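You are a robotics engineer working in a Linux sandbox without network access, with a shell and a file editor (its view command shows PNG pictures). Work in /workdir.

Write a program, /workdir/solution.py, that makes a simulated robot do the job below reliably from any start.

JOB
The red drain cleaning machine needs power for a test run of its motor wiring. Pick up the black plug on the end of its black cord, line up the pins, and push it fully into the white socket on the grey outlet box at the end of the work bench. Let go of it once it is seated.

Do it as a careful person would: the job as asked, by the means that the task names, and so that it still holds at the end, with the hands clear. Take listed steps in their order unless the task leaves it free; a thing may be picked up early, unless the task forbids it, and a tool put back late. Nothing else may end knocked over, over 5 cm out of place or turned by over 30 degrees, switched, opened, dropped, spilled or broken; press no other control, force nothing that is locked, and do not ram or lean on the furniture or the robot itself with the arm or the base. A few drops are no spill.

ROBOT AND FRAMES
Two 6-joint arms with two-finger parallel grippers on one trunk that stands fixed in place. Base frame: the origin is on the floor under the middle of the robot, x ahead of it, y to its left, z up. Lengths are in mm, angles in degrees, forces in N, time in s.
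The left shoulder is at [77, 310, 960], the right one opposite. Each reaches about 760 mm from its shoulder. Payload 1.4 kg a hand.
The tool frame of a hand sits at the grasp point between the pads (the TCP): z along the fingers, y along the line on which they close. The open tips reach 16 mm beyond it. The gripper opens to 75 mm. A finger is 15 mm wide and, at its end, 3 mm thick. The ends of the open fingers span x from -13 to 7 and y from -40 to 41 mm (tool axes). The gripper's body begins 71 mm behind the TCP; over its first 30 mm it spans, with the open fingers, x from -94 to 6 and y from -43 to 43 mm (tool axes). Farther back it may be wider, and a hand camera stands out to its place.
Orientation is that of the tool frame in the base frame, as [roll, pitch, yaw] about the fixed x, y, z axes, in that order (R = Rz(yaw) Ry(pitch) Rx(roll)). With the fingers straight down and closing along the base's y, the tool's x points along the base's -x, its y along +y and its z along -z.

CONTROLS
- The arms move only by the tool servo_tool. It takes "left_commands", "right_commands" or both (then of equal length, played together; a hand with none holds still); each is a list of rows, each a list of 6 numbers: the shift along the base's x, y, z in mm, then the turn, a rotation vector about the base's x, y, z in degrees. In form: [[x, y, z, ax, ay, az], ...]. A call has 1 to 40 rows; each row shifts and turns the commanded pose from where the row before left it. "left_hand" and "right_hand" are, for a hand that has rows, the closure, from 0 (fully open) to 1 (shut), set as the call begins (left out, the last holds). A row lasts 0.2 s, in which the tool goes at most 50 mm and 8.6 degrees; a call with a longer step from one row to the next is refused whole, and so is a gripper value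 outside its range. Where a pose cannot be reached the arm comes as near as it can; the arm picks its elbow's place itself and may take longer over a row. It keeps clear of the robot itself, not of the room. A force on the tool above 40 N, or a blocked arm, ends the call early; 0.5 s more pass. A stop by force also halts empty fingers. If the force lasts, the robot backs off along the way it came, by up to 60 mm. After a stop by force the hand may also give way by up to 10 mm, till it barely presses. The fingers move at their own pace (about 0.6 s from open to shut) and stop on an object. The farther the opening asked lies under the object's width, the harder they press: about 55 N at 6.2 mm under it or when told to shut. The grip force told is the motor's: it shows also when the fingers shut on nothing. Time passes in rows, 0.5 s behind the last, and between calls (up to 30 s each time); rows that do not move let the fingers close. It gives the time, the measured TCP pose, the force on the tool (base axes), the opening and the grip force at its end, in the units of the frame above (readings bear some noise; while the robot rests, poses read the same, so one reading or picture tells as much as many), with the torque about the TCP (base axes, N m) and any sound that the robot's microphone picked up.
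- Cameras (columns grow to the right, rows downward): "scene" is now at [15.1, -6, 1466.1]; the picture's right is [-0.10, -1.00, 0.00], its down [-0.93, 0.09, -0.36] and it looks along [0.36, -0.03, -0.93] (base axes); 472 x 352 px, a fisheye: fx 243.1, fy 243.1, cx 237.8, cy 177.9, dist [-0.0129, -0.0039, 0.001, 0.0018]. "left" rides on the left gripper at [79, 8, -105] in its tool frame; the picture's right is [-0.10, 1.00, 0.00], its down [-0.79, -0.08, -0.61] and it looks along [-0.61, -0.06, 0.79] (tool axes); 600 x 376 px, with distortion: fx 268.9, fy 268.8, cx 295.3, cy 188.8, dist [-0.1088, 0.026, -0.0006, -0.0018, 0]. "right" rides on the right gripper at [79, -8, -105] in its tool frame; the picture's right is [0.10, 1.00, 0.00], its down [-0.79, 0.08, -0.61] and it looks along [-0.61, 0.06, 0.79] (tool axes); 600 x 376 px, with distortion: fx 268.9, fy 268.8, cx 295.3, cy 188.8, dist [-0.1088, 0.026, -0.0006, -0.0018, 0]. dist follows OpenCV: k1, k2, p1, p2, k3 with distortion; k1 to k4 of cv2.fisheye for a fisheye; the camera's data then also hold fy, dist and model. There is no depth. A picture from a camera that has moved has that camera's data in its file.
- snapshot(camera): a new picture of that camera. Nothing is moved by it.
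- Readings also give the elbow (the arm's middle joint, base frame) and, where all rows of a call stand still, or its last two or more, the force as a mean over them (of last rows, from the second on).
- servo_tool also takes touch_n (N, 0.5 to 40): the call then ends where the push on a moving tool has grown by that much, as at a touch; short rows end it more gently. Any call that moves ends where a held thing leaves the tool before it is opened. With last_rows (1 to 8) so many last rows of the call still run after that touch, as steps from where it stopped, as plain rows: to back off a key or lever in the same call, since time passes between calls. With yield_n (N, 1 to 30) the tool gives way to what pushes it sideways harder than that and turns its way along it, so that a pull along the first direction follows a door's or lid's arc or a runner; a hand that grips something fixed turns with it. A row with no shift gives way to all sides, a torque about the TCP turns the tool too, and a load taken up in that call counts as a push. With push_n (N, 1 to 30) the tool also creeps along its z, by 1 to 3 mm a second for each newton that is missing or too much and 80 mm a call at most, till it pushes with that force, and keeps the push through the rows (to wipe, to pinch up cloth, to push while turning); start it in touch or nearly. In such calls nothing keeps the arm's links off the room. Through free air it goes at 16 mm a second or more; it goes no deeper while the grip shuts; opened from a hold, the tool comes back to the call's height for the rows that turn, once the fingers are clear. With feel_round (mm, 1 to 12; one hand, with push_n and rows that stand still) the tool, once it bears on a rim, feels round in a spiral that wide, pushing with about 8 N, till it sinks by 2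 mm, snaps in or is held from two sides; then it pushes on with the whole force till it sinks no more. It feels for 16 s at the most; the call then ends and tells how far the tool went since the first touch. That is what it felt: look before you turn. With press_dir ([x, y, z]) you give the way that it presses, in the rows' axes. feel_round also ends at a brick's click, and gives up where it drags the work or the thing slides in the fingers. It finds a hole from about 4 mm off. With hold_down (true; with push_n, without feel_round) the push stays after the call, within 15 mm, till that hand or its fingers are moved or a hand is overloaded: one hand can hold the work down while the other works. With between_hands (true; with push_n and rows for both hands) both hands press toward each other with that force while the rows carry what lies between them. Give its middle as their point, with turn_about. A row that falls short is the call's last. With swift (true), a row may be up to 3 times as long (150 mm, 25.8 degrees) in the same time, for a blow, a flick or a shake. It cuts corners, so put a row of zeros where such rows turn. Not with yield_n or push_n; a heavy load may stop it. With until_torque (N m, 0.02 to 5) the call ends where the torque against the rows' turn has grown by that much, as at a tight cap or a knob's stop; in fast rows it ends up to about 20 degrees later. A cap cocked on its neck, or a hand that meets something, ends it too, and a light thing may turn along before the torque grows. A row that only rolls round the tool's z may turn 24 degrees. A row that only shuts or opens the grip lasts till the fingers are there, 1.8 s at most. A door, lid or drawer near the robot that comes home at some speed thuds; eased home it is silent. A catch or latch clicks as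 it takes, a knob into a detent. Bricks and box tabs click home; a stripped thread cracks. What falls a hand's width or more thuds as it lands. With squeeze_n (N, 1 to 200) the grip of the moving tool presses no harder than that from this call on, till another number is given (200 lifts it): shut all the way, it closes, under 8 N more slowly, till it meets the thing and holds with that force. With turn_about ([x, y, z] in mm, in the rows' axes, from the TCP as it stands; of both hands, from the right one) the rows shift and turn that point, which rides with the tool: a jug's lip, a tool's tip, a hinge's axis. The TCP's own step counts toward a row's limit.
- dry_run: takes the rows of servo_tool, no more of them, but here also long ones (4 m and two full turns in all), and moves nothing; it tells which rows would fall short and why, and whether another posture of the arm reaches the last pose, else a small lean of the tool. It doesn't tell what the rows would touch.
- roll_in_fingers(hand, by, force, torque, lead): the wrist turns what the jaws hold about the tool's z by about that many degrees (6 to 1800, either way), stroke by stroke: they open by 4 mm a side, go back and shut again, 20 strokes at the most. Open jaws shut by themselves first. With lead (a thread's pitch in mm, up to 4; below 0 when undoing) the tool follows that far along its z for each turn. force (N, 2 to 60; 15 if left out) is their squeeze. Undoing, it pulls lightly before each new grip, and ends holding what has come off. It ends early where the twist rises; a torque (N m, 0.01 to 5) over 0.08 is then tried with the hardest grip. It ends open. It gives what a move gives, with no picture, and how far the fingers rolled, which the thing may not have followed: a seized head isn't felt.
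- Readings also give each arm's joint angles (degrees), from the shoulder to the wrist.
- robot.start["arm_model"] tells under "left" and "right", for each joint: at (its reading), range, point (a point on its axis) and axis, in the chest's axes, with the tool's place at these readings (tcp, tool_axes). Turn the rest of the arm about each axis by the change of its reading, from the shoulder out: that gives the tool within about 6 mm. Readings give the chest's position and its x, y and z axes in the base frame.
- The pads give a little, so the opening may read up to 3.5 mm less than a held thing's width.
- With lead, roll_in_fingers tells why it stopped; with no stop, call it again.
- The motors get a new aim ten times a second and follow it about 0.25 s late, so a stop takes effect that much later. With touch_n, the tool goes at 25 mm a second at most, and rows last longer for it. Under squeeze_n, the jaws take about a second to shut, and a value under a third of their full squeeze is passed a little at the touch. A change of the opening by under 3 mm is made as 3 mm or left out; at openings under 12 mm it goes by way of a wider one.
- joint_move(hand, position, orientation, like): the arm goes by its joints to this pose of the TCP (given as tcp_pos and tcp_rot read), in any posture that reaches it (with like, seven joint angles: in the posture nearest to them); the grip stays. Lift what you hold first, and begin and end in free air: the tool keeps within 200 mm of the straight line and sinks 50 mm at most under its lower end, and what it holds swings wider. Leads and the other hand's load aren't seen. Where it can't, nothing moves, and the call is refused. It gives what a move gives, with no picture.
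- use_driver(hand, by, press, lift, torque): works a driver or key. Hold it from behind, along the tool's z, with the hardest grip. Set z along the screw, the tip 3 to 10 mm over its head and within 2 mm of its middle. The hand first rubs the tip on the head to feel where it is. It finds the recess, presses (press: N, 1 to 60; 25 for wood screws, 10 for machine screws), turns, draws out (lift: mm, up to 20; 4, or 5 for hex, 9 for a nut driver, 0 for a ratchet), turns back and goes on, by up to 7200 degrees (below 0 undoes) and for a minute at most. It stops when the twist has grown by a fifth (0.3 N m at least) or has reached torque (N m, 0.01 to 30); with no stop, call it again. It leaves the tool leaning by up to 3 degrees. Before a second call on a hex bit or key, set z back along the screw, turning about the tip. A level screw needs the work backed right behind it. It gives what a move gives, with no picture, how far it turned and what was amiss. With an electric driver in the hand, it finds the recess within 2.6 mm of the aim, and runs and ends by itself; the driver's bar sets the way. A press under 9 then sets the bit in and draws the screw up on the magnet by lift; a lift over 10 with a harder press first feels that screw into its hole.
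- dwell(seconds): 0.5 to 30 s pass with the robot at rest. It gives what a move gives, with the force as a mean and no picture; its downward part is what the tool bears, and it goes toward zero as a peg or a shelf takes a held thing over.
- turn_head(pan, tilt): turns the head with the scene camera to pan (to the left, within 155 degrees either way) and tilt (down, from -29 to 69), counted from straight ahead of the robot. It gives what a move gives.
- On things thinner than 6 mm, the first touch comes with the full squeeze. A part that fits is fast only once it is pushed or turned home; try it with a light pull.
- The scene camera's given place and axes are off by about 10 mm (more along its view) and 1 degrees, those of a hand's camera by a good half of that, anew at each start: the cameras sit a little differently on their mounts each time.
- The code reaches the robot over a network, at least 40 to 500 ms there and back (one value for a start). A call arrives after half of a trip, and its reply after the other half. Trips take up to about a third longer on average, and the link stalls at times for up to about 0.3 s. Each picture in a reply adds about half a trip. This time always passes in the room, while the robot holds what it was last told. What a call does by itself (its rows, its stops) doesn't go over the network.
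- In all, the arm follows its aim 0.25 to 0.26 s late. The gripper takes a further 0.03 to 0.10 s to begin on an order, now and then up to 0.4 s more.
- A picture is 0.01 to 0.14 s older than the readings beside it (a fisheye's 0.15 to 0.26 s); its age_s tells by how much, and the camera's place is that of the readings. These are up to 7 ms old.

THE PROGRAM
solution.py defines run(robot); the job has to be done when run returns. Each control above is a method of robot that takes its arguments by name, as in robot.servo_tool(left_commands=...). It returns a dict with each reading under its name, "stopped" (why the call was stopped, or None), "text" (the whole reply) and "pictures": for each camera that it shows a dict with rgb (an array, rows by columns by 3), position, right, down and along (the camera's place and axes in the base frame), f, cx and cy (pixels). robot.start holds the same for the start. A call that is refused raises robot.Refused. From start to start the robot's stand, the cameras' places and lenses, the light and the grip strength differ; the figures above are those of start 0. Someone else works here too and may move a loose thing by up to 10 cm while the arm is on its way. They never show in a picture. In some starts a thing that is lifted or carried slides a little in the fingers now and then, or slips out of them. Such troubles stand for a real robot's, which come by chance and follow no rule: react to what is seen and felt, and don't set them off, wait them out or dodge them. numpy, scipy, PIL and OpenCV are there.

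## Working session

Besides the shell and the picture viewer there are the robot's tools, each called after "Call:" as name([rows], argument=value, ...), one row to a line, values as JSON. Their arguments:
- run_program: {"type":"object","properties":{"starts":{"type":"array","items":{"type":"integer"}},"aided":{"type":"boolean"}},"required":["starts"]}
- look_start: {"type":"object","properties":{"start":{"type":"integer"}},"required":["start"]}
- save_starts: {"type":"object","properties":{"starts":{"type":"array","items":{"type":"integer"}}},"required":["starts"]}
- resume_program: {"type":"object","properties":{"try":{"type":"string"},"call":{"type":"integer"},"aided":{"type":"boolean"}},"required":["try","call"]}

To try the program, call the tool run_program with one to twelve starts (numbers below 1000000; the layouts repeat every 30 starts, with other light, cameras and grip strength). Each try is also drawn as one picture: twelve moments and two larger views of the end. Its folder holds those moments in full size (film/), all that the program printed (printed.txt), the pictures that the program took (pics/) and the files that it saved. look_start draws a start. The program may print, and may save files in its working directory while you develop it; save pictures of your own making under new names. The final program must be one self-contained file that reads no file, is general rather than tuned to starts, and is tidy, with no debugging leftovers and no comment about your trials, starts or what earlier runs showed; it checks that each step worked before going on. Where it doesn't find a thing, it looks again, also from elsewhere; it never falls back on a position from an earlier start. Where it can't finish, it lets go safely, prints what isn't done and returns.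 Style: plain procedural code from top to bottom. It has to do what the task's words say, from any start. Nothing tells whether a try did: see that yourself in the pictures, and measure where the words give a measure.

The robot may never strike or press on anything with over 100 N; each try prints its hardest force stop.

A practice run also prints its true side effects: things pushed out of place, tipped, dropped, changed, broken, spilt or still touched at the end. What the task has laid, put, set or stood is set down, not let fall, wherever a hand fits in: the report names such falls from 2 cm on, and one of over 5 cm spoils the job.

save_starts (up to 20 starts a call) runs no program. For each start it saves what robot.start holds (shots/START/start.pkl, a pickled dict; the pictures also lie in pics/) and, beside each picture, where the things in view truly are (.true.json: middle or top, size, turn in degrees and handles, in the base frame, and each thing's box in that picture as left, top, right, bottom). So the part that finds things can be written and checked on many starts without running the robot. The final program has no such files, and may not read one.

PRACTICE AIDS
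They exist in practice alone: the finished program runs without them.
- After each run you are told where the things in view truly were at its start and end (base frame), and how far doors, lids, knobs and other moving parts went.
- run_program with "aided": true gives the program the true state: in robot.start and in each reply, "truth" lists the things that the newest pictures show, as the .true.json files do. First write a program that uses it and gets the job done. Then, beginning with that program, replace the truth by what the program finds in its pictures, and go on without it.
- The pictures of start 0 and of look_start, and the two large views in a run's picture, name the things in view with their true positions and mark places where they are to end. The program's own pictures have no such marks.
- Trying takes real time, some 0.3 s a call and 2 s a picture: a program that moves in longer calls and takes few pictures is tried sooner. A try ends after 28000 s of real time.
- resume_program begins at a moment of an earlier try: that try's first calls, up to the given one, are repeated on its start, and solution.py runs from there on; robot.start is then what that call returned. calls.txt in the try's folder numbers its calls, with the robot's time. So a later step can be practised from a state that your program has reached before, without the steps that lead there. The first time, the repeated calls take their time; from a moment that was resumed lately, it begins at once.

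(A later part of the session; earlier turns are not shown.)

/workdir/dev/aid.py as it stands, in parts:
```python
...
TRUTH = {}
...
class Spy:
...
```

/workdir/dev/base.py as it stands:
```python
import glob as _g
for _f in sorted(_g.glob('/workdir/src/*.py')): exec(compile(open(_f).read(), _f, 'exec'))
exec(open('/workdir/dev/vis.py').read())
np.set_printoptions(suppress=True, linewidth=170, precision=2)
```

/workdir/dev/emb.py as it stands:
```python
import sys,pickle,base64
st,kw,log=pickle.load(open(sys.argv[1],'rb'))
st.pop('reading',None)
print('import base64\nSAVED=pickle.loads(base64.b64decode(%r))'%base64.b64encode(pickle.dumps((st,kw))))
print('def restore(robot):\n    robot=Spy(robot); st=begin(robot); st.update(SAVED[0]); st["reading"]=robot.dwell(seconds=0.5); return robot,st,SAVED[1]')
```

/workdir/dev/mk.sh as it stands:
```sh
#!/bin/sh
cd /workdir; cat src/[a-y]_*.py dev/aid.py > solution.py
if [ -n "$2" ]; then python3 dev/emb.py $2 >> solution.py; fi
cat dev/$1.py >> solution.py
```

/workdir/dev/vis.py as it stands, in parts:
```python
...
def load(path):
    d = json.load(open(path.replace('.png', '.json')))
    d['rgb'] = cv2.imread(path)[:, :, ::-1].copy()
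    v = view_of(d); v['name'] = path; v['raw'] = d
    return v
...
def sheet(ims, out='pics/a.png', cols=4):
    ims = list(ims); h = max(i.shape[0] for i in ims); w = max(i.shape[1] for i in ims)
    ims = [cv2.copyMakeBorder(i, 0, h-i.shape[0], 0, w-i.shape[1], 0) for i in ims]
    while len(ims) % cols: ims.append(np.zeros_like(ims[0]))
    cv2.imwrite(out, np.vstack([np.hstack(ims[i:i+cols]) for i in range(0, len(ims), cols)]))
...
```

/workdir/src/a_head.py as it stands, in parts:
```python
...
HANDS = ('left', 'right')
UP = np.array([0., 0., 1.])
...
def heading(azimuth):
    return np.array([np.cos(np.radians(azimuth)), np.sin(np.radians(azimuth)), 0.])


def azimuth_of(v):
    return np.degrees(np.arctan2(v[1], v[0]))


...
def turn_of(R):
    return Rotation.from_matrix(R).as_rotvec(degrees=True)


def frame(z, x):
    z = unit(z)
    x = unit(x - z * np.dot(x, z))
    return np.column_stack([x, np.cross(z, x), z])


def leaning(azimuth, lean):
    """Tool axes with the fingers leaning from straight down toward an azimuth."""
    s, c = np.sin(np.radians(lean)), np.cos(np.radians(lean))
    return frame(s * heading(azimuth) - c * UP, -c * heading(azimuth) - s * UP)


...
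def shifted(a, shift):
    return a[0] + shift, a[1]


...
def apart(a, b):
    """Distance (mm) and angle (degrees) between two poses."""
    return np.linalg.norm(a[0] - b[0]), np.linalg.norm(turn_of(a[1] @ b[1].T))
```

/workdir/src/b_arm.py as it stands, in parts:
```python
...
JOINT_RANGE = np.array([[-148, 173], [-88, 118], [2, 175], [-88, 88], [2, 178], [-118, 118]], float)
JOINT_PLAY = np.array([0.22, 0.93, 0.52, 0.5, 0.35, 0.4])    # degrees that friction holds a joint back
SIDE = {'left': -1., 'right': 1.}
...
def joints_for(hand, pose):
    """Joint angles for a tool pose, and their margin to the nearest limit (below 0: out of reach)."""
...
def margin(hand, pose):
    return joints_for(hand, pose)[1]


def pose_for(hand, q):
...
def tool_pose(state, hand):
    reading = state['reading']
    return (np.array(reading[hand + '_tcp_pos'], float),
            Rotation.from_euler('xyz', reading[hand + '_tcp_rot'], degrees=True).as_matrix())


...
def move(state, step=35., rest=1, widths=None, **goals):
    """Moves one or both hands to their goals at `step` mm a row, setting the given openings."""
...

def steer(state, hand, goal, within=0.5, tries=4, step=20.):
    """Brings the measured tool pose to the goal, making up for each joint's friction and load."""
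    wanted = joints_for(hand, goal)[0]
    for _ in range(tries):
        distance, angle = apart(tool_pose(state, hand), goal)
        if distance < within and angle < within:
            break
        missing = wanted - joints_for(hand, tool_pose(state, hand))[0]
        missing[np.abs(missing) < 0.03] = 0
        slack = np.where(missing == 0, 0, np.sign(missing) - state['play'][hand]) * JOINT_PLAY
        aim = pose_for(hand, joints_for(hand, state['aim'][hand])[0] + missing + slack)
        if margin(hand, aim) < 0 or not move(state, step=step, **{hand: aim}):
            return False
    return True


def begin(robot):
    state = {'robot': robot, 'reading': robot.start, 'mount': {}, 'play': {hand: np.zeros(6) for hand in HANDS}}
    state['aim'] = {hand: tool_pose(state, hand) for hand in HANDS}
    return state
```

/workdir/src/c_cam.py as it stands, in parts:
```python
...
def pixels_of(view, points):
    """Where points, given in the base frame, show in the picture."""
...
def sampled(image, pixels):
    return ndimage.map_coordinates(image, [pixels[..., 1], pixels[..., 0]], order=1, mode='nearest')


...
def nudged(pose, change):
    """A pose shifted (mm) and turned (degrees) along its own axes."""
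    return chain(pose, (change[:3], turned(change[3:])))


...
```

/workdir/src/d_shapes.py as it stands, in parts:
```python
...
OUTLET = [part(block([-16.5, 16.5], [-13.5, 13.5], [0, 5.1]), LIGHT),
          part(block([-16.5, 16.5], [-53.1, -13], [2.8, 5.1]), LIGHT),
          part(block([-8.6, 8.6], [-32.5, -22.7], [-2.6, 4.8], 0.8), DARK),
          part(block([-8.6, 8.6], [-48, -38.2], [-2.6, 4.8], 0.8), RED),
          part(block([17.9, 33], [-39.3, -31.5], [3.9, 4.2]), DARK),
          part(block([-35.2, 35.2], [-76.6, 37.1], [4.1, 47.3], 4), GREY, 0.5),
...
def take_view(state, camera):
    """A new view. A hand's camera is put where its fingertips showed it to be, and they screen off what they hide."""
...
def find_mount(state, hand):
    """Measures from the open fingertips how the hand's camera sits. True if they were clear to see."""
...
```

View /workdir/pics/a.png

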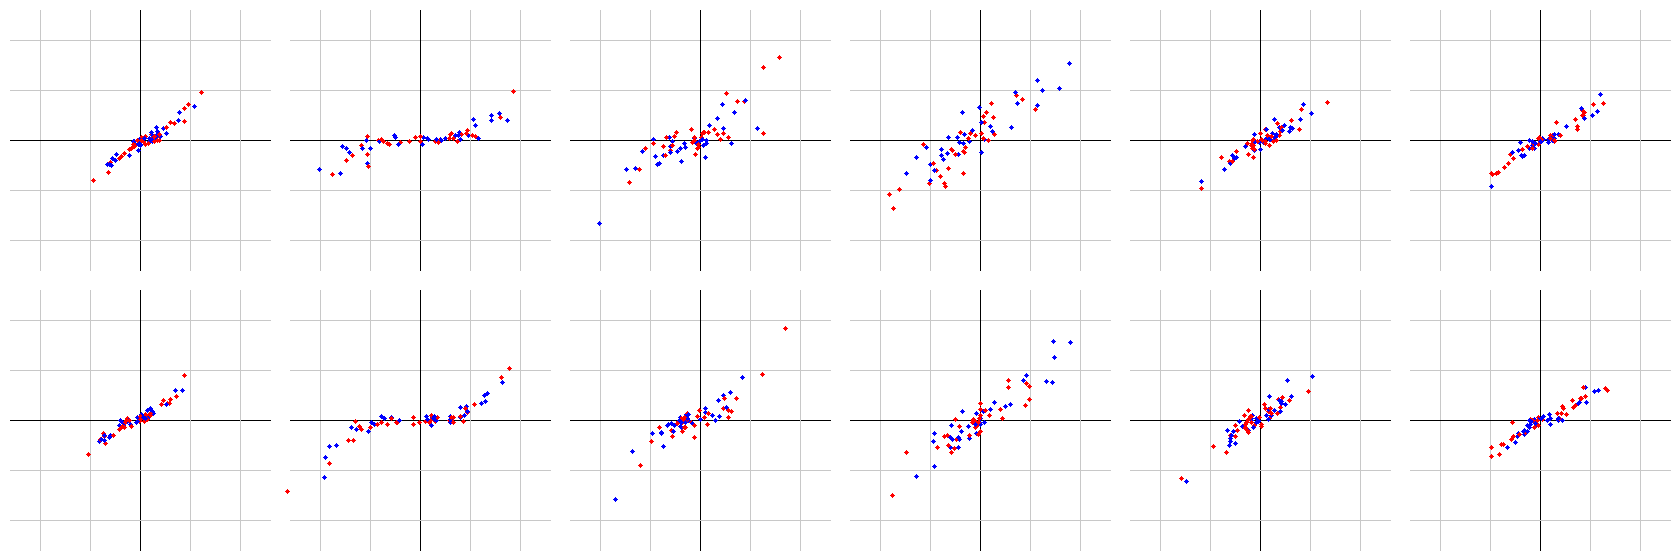

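```bash
cd /workdir; python3 - <<'EOF'
s=open('src/b_arm.py').read()
s=s.replace("[0.22, 0.93, 0.52, 0.5, 0.35, 0.4]","[0.1, 0.85, 0.25, 0.1, 0.1, 0.15]")
a=s.index("def steer("); b=s.index("def begin(")
s=s[:a]+'''def difference(a, b):
    return np.append(a[0] - b[0], turn_of(a[1] @ b[1].T))


def steer(state, hand, goal, within=0.8, tries=5, step=20.):
    """Brings the measured tool pose to the goal, making up for the joints' friction and load.

    The second joint sticks most, so the others make up for a small error of it.
    """
    for _ in range(tries):
        now = tool_pose(state, hand)
        distance, angle = apart(now, goal)
        if distance < within and angle < 0.5 + within:
            break
        q = joints_for(hand, now)[0]
        missing = joints_for(hand, goal)[0] - q
        if abs(missing[1]) < 0.4 and np.abs(missing).max() < 3:
            slopes = np.column_stack([100 * difference(pose_for(hand, q + d), now) for d in 0.01 * np.eye(6)])
            slopes[:, 1] = 0
            missing = np.linalg.lstsq(slopes, difference(goal, now), rcond=1e-6)[0]
        slack = np.where(np.abs(missing) < 0.05, 0, np.sign(missing) - state['play'][hand]) * JOINT_PLAY
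        aim = pose_for(hand, joints_for(hand, state['aim'][hand])[0] + missing + slack)
        if margin(hand, aim) < 0 or not move(state, step=step, **{hand: aim}):
            return False
    return True


'''+s[b:]
open('src/b_arm.py','w').write(s)
EOF
cat > dev/e15.py <<'EOF'
def run(robot):
    robot = Spy(robot); st = begin(robot)
    O = np.array(TRUTH['bench outlet']['centre'])
    g0 = (O+[0, 0, 90], leaning(-45, 64)); D = []
    move(st, left=shifted(g0, [-40, 40, 100]), right=(np.array([300, -400, 1000.]), leaning(0, 20))); move(st, left=g0)
    rng = np.random.default_rng(1)
    for k in range(14):
        g = nudged(g0, rng.normal(0, 1, 6)*[3, 3, 3, 1, 1, 1]); g = shifted(g, [0, 0, -10*(k % 3)]); out = []
        for i in range(4):
            steer(st, 'left', g, tries=1); out.append('%.1f/%.1f' % apart(tool_pose(st, 'left'), g))
        print(*out)
EOF
dev/mk.sh e15
```

```text
(no output)
```

Call:
run_program(starts=[4,5], aided=true)

```text
start 4: the program ran to its end; ended at 50 s after 44 calls; force stops 0; side effects: none; picture: runs/020_start4/film.png
truly, at the start (base frame, mm): machine plug middle [641.0, 82.0, 772.0], turned 135.0 degrees; bench outlet middle [585.0, -129.0, 806.0], turned -135.0 degrees; outlet test button middle [605.0, -149.0, 808.0], slid to -0.0 (shut 0.0, open 2.0); outlet reset button middle [616.0, -160.0, 808.0], slid to -0.0 (shut 0.0, open 2.0)
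truly, at the end (base frame, mm): machine plug middle [641.0, 82.0, 772.0], turned 135.0 degrees; bench outlet middle [585.0, -129.0, 806.0], turned -135.0 degrees; outlet test button middle [605.0, -149.0, 808.0], slid to -0.0 (shut 0.0, open 2.0); outlet reset button middle [616.0, -160.0, 808.0], slid to -0.0 (shut 0.0, open 2.0); new motor pulley middle [785.0, -226.0, 835.0], turned to 0.0 degrees (shut 0.0, open 360.0); new motor box cover middle [801.0, -52.0, 862.0], turned -135.0 degrees; new motor middle [865.0, -121.0, 838.0], turned -135.0 degrees; spanner middle [973.0, 11.0, 764.0], turned -51.0 degrees; machine cord middle [826.0, 236.0, 846.0]
truly, parts that move: outlet test button slides from 0 (shut) to 2 (open) mm: -0 at the start, -0 to -0 on the way, -0 at the end; outlet reset button slides from 0 (shut) to 2 (open) mm: -0 at the start, -0 to -0 on the way, -0 at the end; new motor pulley turns from 0 (shut) to 360 (open) degrees: 0 at the start, 0 to 0 on the way, 0 at the end
3.9/0.7 0.7/0.3 0.7/0.3 0.7/0.3
2.3/0.1 1.0/0.5 1.8/0.5 1.2/0.4
1.5/0.3 2.1/0.4 0.5/0.5 0.5/0.5
3.5/0.4 5.2/0.7 3.6/0.5 1.2/0.2
4.6/0.7 3.1/0.6 2.3/0.4 2.0/0.3
0.8/0.2 0.8/0.2 0.8/0.2 0.8/0.2
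1.9/0.4 1.1/0.1 0.7/0.1 0.7/0.1
5.9/0.7 6.2/0.9 1.7/0.3 2.0/0.3
1.5/0.2 0.4/0.3 0.4/0.3 0.4/0.3
4.1/0.4 0.8/0.3 0.8/0.3 0.8/0.3
3.5/0.3 3.7/0.3 2.3/0.2 1.1/0.3
1.5/0.2 1.6/0.2 0.7/0.6 0.7/0.6
1.2/0.3 0.6/0.3 0.6/0.3 0.6/0.3
5.3/0.6 3.5/0.5 2.4/0.3 1.9/0.7

start 5: the program ran to its end; ended at 57 s after 46 calls; force stops 0; side effects: none; picture: runs/020_start5/film.png
truly, at the start (base frame, mm): machine plug middle [535.0, 118.0, 772.0], turned 135.0 degrees; bench outlet middle [479.0, -94.0, 806.0], turned -135.0 degrees; outlet test button middle [499.0, -114.0, 808.0], slid to -0.0 (shut 0.0, open 2.0); outlet reset button middle [510.0, -125.0, 808.0], slid to -0.0 (shut 0.0, open 2.0); new motor cord locknut middle [674.0, -71.0, 859.0], turned to 0.0 degrees (shut 0.0, open 3.0); new motor pulley middle [679.0, -190.0, 835.0], turned to 0.0 degrees (shut 0.0, open 360.0); new motor box cover middle [695.0, -17.0, 862.0], turned -135.0 degrees
truly, at the end (base frame, mm): machine plug middle [535.0, 118.0, 772.0], turned 135.0 degrees; bench outlet middle [479.0, -94.0, 806.0], turned -135.0 degrees; outlet test button middle [499.0, -114.0, 808.0], slid to -0.0 (shut 0.0, open 2.0); outlet reset button middle [510.0, -125.0, 808.0], slid to -0.0 (shut 0.0, open 2.0); new motor box cover middle [695.0, -17.0, 862.0], turned -135.0 degrees; new motor pulley middle [679.0, -190.0, 835.0], turned to 0.0 degrees (shut 0.0, open 360.0); new motor middle [758.0, -86.0, 838.0], turned -135.0 degrees; spanner middle [866.0, 46.0, 764.0], turned -51.0 degrees; machine cord middle [720.0, 272.0, 846.0]
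truly, parts that move: outlet test button slides from 0 (shut) to 2 (open) mm: -0 at the start, -0 to -0 on the way, -0 at the end; outlet reset button slides from 0 (shut) to 2 (open) mm: -0 at the start, -0 to -0 on the way, -0 at the end; new motor cord locknut turns from 0 (shut) to 3 (open) degrees: 0 at the start, 0 to 0 on the way, 0 at the end; new motor pulley turns from 0 (shut) to 360 (open) degrees: 0 at the start, 0 to 0 on the way, 0 at the end
1.3/0.8 1.1/0.2 1.0/0.6 1.0/0.3
2.2/0.2 0.9/0.1 0.5/0.5 0.5/0.5
0.8/0.1 1.1/0.1 1.0/0.2 1.1/0.3
0.9/0.4 1.0/0.2 2.6/0.5 2.2/0.1
0.6/0.1 0.6/0.1 0.6/0.1 0.6/0.1
0.5/0.4 0.5/0.4 0.5/0.4 0.5/0.4
1.4/0.5 1.1/0.3 1.5/0.2 1.5/0.2
3.9/0.2 1.7/0.3 1.6/0.3 1.7/0.2
1.7/0.4 2.5/0.2 1.5/0.3 1.3/0.5
3.6/0.4 0.6/0.2 0.6/0.2 0.6/0.2
1.8/0.4 0.7/0.2 0.7/0.2 0.7/0.2
1.7/0.4 1.0/0.2 0.4/0.3 0.4/0.3
1.3/0.4 3.3/0.6 0.9/0.3 1.0/0.3
3.3/0.4 2.8/0.4 2.2/0.2 3.3/0.6
```

```bash
cd /workdir; python3 - <<'EOF'
import pickle,numpy as np
for s in range(0,30,2):
    st=pickle.load(open('shots/%d/start.pkl'%s,'rb')); print(s,st['left_tcp_pos'],st['right_tcp_pos'],st['head pan, tilt'],np.round(st['pictures']['scene']['position']),round(st['pictures']['scene']['f']))
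EOF
cat > dev/e16.py <<'EOF'
def run(robot):
    robot = Spy(robot); st = begin(robot)
    move(st, left=(np.array([340, 400, 1020.]), leaning(0, 15)), right=(np.array([300, -400, 1020.]), leaning(0, 15)))
    robot.turn_head(pan=0, tilt=52)
    print([find_mount(st, h) for h in HANDS], [np.round(m[0], 1) for m in st['mount'].values()])
    take_view(st, 'scene')
EOF
dev/mk.sh e16
```

```text
0 [267.7, 452.3, 996.4] [308.2, -130.5, 998.9] [-5.5, 68.8] [  15.   -6. 1466.] 243
2 [258.0, 91.3, 998.4] [304.2, -138.5, 998.8] [10.4, 53.3] [  36.   15. 1486.] 243
4 [308.2, 124.3, 998.7] [295.0, -152.5, 998.3] [-25.8, 65.2] [  14.  -29. 1470.] 243
6 [269.3, 451.7, 995.1] [303.0, -148.4, 1001.6] [-18.3, 35.9] [  49.  -31. 1514.] 243
8 [268.0, 452.7, 995.7] [284.5, -173.3, 998.1] [-35.3, 48.6] [  26.  -51. 1493.] 243
10 [309.3, 124.4, 998.9] [290.1, -160.3, 1018.2] [19.2, 64.2] [  18.   22. 1471.] 243
12 [311.4, 122.3, 998.8] [307.2, -129.0, 998.7] [26.5, 68.8] [   9.   27. 1466.] 243
14 [299.3, 145.0, 998.8] [301.3, -142.6, 998.4] [-28.5, 68.8] [   8.  -29. 1466.] 243
16 [260.1, 465.9, 997.8] [309.6, -126.3, 998.3] [23.8, 36.3] [  45.   40. 1513.] 243
18 [259.8, 87.4, 1026.1] [259.9, -84.6, 1019.1] [30.0, 60.5] [  18.   37. 1476.] 243
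20 [258.6, 463.8, 995.5] [312.7, -117.5, 998.7] [31.9, 68.8] [   6.   32. 1466.] 243
22 [259.4, 463.1, 997.2] [308.2, -125.4, 998.8] [-29.2, 57.6] [  22.  -38. 1480.] 243
24 [294.0, 154.8, 998.5] [242.5, -124.4, 1033.7] [-4.1, 44.8] [  46.   -6. 1499.] 243
26 [290.2, 164.1, 998.4] [301.0, -138.1, 997.9] [10.9, 66.2] [  18.   12. 1469.] 243
28 [258.2, 464.0, 994.7] [248.7, -109.9, 1019.9] [-30.5, 44.3] [  34.  -47. 1499.] 243
```

Call:
run_program(starts=[8,9,10,11,12,13])

```text
start 8: the program ran to its end; ended at 6 s after 5 calls; force stops 0; side effects: none; picture: runs/021_start8/film.png
truly, at the start (base frame, mm): machine plug middle [641.0, 82.0, 772.0], turned 135.0 degrees; bench outlet middle [585.0, -129.0, 806.0], turned -135.0 degrees; outlet test button middle [605.0, -149.0, 808.0], slid to -0.0 (shut 0.0, open 2.0); outlet reset button middle [616.0, -160.0, 808.0], slid to -0.0 (shut 0.0, open 2.0)
truly, at the end (base frame, mm): machine plug middle [641.0, 82.0, 772.0], turned 135.0 degrees; bench outlet middle [585.0, -129.0, 806.0], turned -135.0 degrees
truly, parts that move: outlet test button slides from 0 (shut) to 2 (open) mm: -0 at the start, -0 to -0 on the way, -0 at the end; outlet reset button slides from 0 (shut) to 2 (open) mm: -0 at the start, -0 to -0 on the way, -0 at the end
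[np.True_, np.True_] [array([ 5.6, -2.9,  2.8]), array([-1.2, -2.9, -2.9])]

start 9: the program ran to its end; ended at 4 s after 5 calls; force stops 0; side effects: none; picture: runs/021_start9/film.png
truly, at the start (base frame, mm): machine plug middle [535.0, 117.0, 772.0], turned 135.0 degrees; bench outlet middle [479.0, -94.0, 806.0], turned -135.0 degrees; outlet test button middle [499.0, -114.0, 808.0], slid to -0.0 (shut 0.0, open 2.0); outlet reset button middle [510.0, -125.0, 808.0], slid to -0.0 (shut 0.0, open 2.0); new motor cord locknut middle [674.0, -71.0, 859.0], turned to 0.0 degrees (shut 0.0, open 3.0); new motor pulley middle [679.0, -191.0, 835.0], turned to 0.0 degrees (shut 0.0, open 360.0); new motor box cover middle [695.0, -17.0, 862.0], turned -135.0 degrees
truly, at the end (base frame, mm): machine plug middle [535.0, 117.0, 772.0], turned 135.0 degrees; bench outlet middle [479.0, -94.0, 806.0], turned -135.0 degrees; outlet reset button middle [510.0, -125.0, 808.0], slid to -0.0 (shut 0.0, open 2.0); outlet test button middle [499.0, -114.0, 808.0], slid to -0.0 (shut 0.0, open 2.0); steel parts dish middle [686.0, 311.0, 777.0], turned -135.0 degrees; machine cord middle [720.0, 271.0, 846.0]
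truly, parts that move: outlet test button slides from 0 (shut) to 2 (open) mm: -0 at the start, -0 to -0 on the way, -0 at the end; outlet reset button slides from 0 (shut) to 2 (open) mm: -0 at the start, -0 to -0 on the way, -0 at the end; new motor cord locknut turns from 0 (shut) to 3 (open) degrees: 0 at the start, 0 to 0 on the way, 0 at the end; new motor pulley turns from 0 (shut) to 360 (open) degrees: 0 at the start, 0 to 0 on the way, 0 at the end
[np.True_, np.True_] [array([ 2.4, -5.8,  3.6]), array([ 3.8,  2.7, -2.4])]

start 10: the program ran to its end; ended at 4 s after 5 calls; force stops 0; side effects: none; picture: runs/021_start10/film.png
truly, at the start (base frame, mm): machine plug middle [570.0, 82.0, 772.0], turned 135.0 degrees; bench outlet middle [514.0, -129.0, 806.0], turned -135.0 degrees; outlet test button middle [534.0, -149.0, 808.0], slid to -0.0 (shut 0.0, open 2.0); outlet reset button middle [545.0, -161.0, 808.0], slid to -0.0 (shut 0.0, open 2.0)
truly, at the end (base frame, mm): machine plug middle [570.0, 82.0, 772.0], turned 135.0 degrees; bench outlet middle [514.0, -129.0, 806.0], turned -135.0 degrees; outlet reset button middle [545.0, -161.0, 808.0], slid to -0.0 (shut 0.0, open 2.0); outlet test button middle [534.0, -149.0, 808.0], slid to -0.0 (shut 0.0, open 2.0)
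truly, parts that move: outlet test button slides from 0 (shut) to 2 (open) mm: -0 at the start, -0 to -0 on the way, -0 at the end; outlet reset button slides from 0 (shut) to 2 (open) mm: -0 at the start, -0 to -0 on the way, -0 at the end
[np.True_, np.True_] [array([-1. , -1.6, -5.2]), array([-1.5,  6.8, -4.2])]

start 11: the program ran to its end; ended at 6 s after 5 calls; force stops 0; side effects: none; picture: runs/021_start11/film.png
truly, at the start (base frame, mm): machine plug middle [605.0, 118.0, 772.0], turned 135.0 degrees; bench outlet middle [549.0, -94.0, 806.0], turned -135.0 degrees; outlet test button middle [569.0, -114.0, 808.0], slid to -0.0 (shut 0.0, open 2.0); outlet reset button middle [581.0, -125.0, 808.0], slid to -0.0 (shut 0.0, open 2.0)
truly, at the end (base frame, mm): machine plug middle [605.0, 118.0, 772.0], turned 135.0 degrees; bench outlet middle [549.0, -94.0, 806.0], turned -135.0 degrees
truly, parts that move: outlet test button slides from 0 (shut) to 2 (open) mm: -0 at the start, -0 to -0 on the way, -0 at the end; outlet reset button slides from 0 (shut) to 2 (open) mm: -0 at the start, -0 to -0 on the way, -0 at the end
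[np.True_, np.True_] [array([ 1.4,  6.4, -5.6]), array([ 1.2, -1.3,  6. ])]

start 12: the program ran to its end; ended at 6 s after 5 calls; force stops 0; side effects: none; picture: runs/021_start12/film.png
truly, at the start (base frame, mm): machine plug middle [641.0, 82.0, 772.0], turned 135.0 degrees; bench outlet middle [585.0, -129.0, 806.0], turned -135.0 degrees; outlet test button middle [605.0, -149.0, 808.0], slid to -0.0 (shut 0.0, open 2.0); outlet reset button middle [616.0, -160.0, 808.0], slid to -0.0 (shut 0.0, open 2.0)
truly, at the end (base frame, mm): machine plug middle [641.0, 82.0, 772.0], turned 135.0 degrees; bench outlet middle [585.0, -129.0, 806.0], turned -135.0 degrees; outlet test button middle [605.0, -149.0, 808.0], slid to -0.0 (shut 0.0, open 2.0); outlet reset button middle [616.0, -160.0, 808.0], slid to -0.0 (shut 0.0, open 2.0)
truly, parts that move: outlet test button slides from 0 (shut) to 2 (open) mm: -0 at the start, -0 to -0 on the way, -0 at the end; outlet reset button slides from 0 (shut) to 2 (open) mm: -0 at the start, -0 to -0 on the way, -0 at the end
[np.True_, np.True_] [array([  8.3,  -2.2, -11.5]), array([-0.6,  2.7,  2.4])]

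start 13: the program ran to its end; ended at 5 s after 5 calls; force stops 0; side effects: none; picture: runs/021_start13/film.png
truly, at the start (base frame, mm): machine plug middle [535.0, 117.0, 772.0], turned 135.0 degrees; bench outlet middle [479.0, -94.0, 806.0], turned -135.0 degrees; outlet test button middle [499.0, -114.0, 808.0], slid to -0.0 (shut 0.0, open 2.0); outlet reset button middle [510.0, -125.0, 808.0], slid to -0.0 (shut 0.0, open 2.0)
truly, at the end (base frame, mm): machine plug middle [535.0, 117.0, 772.0], turned 135.0 degrees; bench outlet middle [479.0, -94.0, 806.0], turned -135.0 degrees; outlet reset button middle [510.0, -125.0, 808.0], slid to -0.0 (shut 0.0, open 2.0); outlet test button middle [499.0, -114.0, 808.0], slid to -0.0 (shut 0.0, open 2.0); steel parts dish middle [686.0, 311.0, 777.0], turned -135.0 degrees; machine cord middle [720.0, 271.0, 846.0]
truly, parts that move: outlet test button slides from 0 (shut) to 2 (open) mm: -0 at the start, -0 to -0 on the way, -0 at the end; outlet reset button slides from 0 (shut) to 2 (open) mm: -0 at the start, -0 to -0 on the way, -0 at the end
[np.True_, np.True_] [array([-5.4,  3.1,  8.2]), array([ -0.6,  -4.8, -10. ])]
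```

```bash
cd /workdir; cat > src/e_find.py <<'EOF'
# ---------------------------------------------------------------- finding things from above

CELL = 2.5                                  # mm a pixel in a top view
AREA = np.array([[150., -550.], [1000., 550.]])
BENCH_GUESS = 760.                          # a work bench's usual height; it is measured later


def top_view(view, height):
    """The picture laid out on a level plane: rows along x, columns along y."""
    x, y = np.meshgrid(*(np.arange(low, high, CELL) for low, high in AREA.T), indexing='ij')
    pixels = pixels_of(view, np.dstack([x, y, np.full_like(x, height)])).astype(np.float32)
    return np.maximum(cv2.remap(view['rgb'], pixels, None, cv2.INTER_CUBIC), 0)


def disc(diameter):
    size = int(diameter / CELL / 2) * 2 + 1
    return cv2.getStructuringElement(cv2.MORPH_ELLIPSE, (size, size))


def outlet_from_above(view):
    """The outlet's rough pose, from its grey top with white plate, black and red button; None if not seen."""
    height = BENCH_GUESS + OUTLET[5]['points'][:, 2].max()
    top = top_view(view, height)
    around = cv2.blur(top.mean(axis=2), (41, 41))[..., None] + 20
    r, g, b = np.moveaxis(top / around, 2, 0)
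    colours = np.dstack([(r + g + b) / 3, 2 * (r - g), 2 * (g - b)]).astype(np.float32)
    patches = [(5, [0.85, 0, 0]), (0, [1.25, 0.05, 0.1]), (1, [1.15, 0.05, 0.1]), (2, [0.45, 0, 0]), (3, [0.7, 0.9, 0.05])]
    best = (0.62, None)
    for yaw in range(0, 360, 6):
        axes = frame(-UP, heading(yaw))
        pattern = np.full((61, 61, 3), [1., 0.3, 0.35], np.float32)
        for index, colour in patches:
            corners = (OUTLET[index]['points'] + [0, 20, 0]) @ axes.T[:, 1::-1] / CELL + 30
            cv2.fillConvexPoly(pattern, cv2.convexHull(np.round(corners * 16).astype(np.int32)), colour, shift=4)
        match = cv2.matchTemplate(colours, cv2.GaussianBlur(pattern, (0, 0), 1), cv2.TM_CCOEFF_NORMED)
        if match.max() > best[0]:
            middle = AREA[0] + CELL * (np.array(np.unravel_index(match.argmax(), match.shape)) + 30)
            best = (match.max(), (np.append(middle, height) + 20 * axes[:, 1], axes))
    return best


def traced_from(ridge, start, steps=100, stride=6.):
    """The best smooth path along a thin dark line from a point, and how clear it is on average."""
    ways = np.arange(0., 360., 10.)
    paths = np.tile(np.append(start, 0.), (len(ways), 1, 1))
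    scores = np.zeros(len(ways))
    for step in range(steps):
        bends = np.array([0.]) if step < 4 else np.array([-15, -8, -3, 0, 3, 8, 15.])
        parents = np.repeat(np.arange(len(ways)), len(bends))
        bend = np.tile(bends, len(ways))
        way = ways[parents] + bend
        ahead = np.column_stack([np.cos(np.radians(way)), np.sin(np.radians(way))])
        point = paths[parents, -1, :2] + stride * ahead
        middle, left, right = (sampled(ridge, ((point + d * ahead[:, ::-1] * [-1, 1] - AREA[0]) / CELL)[:, ::-1])
                               for d in (0, -11, 11))
        clear = middle - (step >= 4) * (left + right) / 2
        score = scores[parents] + clear - 0.0006 * bend ** 2
        order = np.argsort(-score)
        _, first = np.unique(np.round(np.column_stack([point / 2, way % 360 / 6]))[order], axis=0, return_index=True)
        kept = order[np.sort(first)[:150]]
        paths = np.concatenate([paths[parents[kept]], np.column_stack([point, clear])[kept, None]], axis=1)
        ways, scores = way[kept], score[kept]
    return paths[0, :, :2], paths[0, :, 2]


def cord_from_above(view, bench):
    """Points 6 mm apart along the cord, from the middle of the plug on; None if not seen."""
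    light = top_view(view, bench + 5).mean(axis=2)
    ground = cv2.morphologyEx(cv2.medianBlur(light, 5), cv2.MORPH_CLOSE, disc(70))
    dark = 1 - light / (cv2.blur(ground, (9, 9)) + 5)
    lumps = cv2.GaussianBlur(cv2.morphologyEx(dark, cv2.MORPH_OPEN, disc(20)), (0, 0), 3)
    lumps -= 1.5 * np.maximum(cv2.blur(lumps, (35, 35)) - 0.1, 0)
    peaks = np.argwhere((lumps == cv2.dilate(lumps, disc(40))) & (lumps > 0.25))
    best = (0.2, None)
    for peak in sorted(peaks, key=lambda peak: -lumps[tuple(peak)])[:12]:
        path, clear = traced_from(dark, AREA[0] + CELL * peak)
        worth = np.sort(clear[5:75])[:50].mean()
        print('  ', path[0], round(lumps[tuple(peak)], 2), round(worth, 2))
        if worth > best[0]:
            path = np.column_stack([path, np.full(len(path), bench + 4)])
            best = (worth, path)
    return best


EOF
cat > dev/m6.py <<'EOF'
exec(open('dev/base.py').read())
import time
ims=[]
for f in sys.argv[1:]:
    v=load(f); t=time.process_time()
    s,o=outlet_from_above(v); w,c=cord_from_above(v,760)
    print(f,round(s,2),o and (o[0],round(azimuth_of(o[1][:,0]))),round(w,2),c is not None and c[0],round(time.process_time()-t,1))
    im=np.ascontiguousarray(top_view(v,765)[:,:,::-1].clip(0,255).astype(np.uint8))
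    if c is not None:
        for i,p in enumerate(c): cv2.circle(im,tuple(int(round(x)) for x in ((p[:2]-AREA[0])/CELL)[::-1]),2 if i%10==0 else 0,(0,255,0),-1)
    if o is not None: cv2.line(im,*[tuple(int(x) for x in ((p[:2]-AREA[0])/CELL)[::-1]) for p in (o[0],o[0]+40*o[1][:,1])],(255,0,0))
    ims.append(cv2.resize(im[::-1,::-1],None,fx=1.4,fy=1.4))
sheet(ims[:12],cols=3)
EOF
python3 dev/m6.py runs/021_start*/pics/*[1-9]_scene.png
```

```text
   [ 735.  -132.5] 0.48 0.19
   [550.  547.5] 0.44 0.1
   [572.5  65. ] 0.43 0.59
   [ 877.5 -175. ] 0.39 0.13
   [792.5 277.5] 0.37 0.56
   [947.5 -50. ] 0.36 0.48
   [767.5 390. ] 0.35 0.1
   [497.5 525. ] 0.34 0.04
   [820. 435.] 0.33 0.09
   [ 962.5 -550. ] 0.33 0.18
   [ 962.5 -237.5] 0.33 0.2
   [ 500. -115.] 0.32 0.08
runs/021_start10/pics/005_scene.png 0.62 None 0.59 [572.5  65.  764. ] 2.0
   [507.5 547.5] 0.59 0.33
   [607.5 117.5] 0.46 0.55
   [775. -80.] 0.43 0.27
   [855.  -82.5] 0.38 0.07
   [ 182.5 -477.5] 0.37 0.41
   [795.  437.5] 0.35 0.13
   [175.  407.5] 0.35 0.41
   [ 902.5 -112.5] 0.35 0.18
   [965.  15.] 0.35 0.53
   [817.5 330. ] 0.35 0.53
   [842.5 480. ] 0.33 0.13
   [ 550. -135.] 0.33 0.05
runs/021_start11/pics/006_scene.png 0.62 None 0.55 [607.5 117.5 764. ] 2.0
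   [ 780. -120.] 0.5 0.27
   [150. 500.] 0.44 0.25
   [635.  85.] 0.44 0.63
   [150. 340.] 0.42 0.2
   [150.  257.5] 0.41 0.29
   [ 997.5 -550. ] 0.39 0.3
   [855. 295.] 0.38 0.6
   [830. 410.] 0.38 0.2
   [ 912.5 -132.5] 0.36 0.16
   [ 932.5 -160. ] 0.36 0.21
   [ 425. -550.] 0.35 0.23
   [ 997.5 -195. ] 0.34 0.18
runs/021_start12/pics/006_scene.png 0.62 None 0.63 [635.  85. 764.] 2.1
   [502.5 547.5] 0.62 0.54
   [785.  -82.5] 0.49 0.24
   [687.5 -77.5] 0.49 0.25
   [535. 120.] 0.46 0.66
   [890.    7.5] 0.42 0.57
   [750. 335.] 0.41 0.62
   [730. 440.] 0.37 0.24
   [455. -60.] 0.35 0.08
   [ 472.5 -135. ] 0.35 0.37
   [782.5 487.5] 0.35 0.24
   [ 462.5 -550. ] 0.33 0.44
   [ 997.5 -130. ] 0.32 0.36
runs/021_start13/pics/005_scene.png 0.62 None 0.66 [535. 120. 764.] 2.0
   [ 997.5 -195. ] 0.48 0.14
   [525.  547.5] 0.47 0.35
   [ 805. -125.] 0.47 0.27
   [650.  75.] 0.42 0.53
   [187.5 407.5] 0.39 0.4
   [ 177.5 -467.5] 0.37 0.54
   [ 942.5 -165. ] 0.36 0.14
   [870.  277.5] 0.34 0.45
   [850.  392.5] 0.33 0.11
   [905.  437.5] 0.32 0.1
   [ 570. -105.] 0.32 0.08
   [ 585. -180.] 0.32 0.12
runs/021_start8/pics/005_scene.png 0.62 None 0.54 [ 177.5 -467.5  764. ] 2.0
   [477.5 547.5] 0.6 0.38
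   [670.  -82.5] 0.5 0.38
   [517.5 115. ] 0.46 0.6
   [860.    7.5] 0.41 0.19
   [150. 475.] 0.4 0.3
   [732.5 325. ] 0.4 0.55
   [150. 295.] 0.37 0.33
   [150. 165.] 0.37 0.27
   [150. 210.] 0.37 0.14
   [752.5 -95. ] 0.36 0.24
   [712.5 432.5] 0.36 0.18
   [ 432.5 -550. ] 0.35 0.37
runs/021_start9/pics/005_scene.png 0.62 None 0.6 [517.5 115.  764. ] 1.9
```

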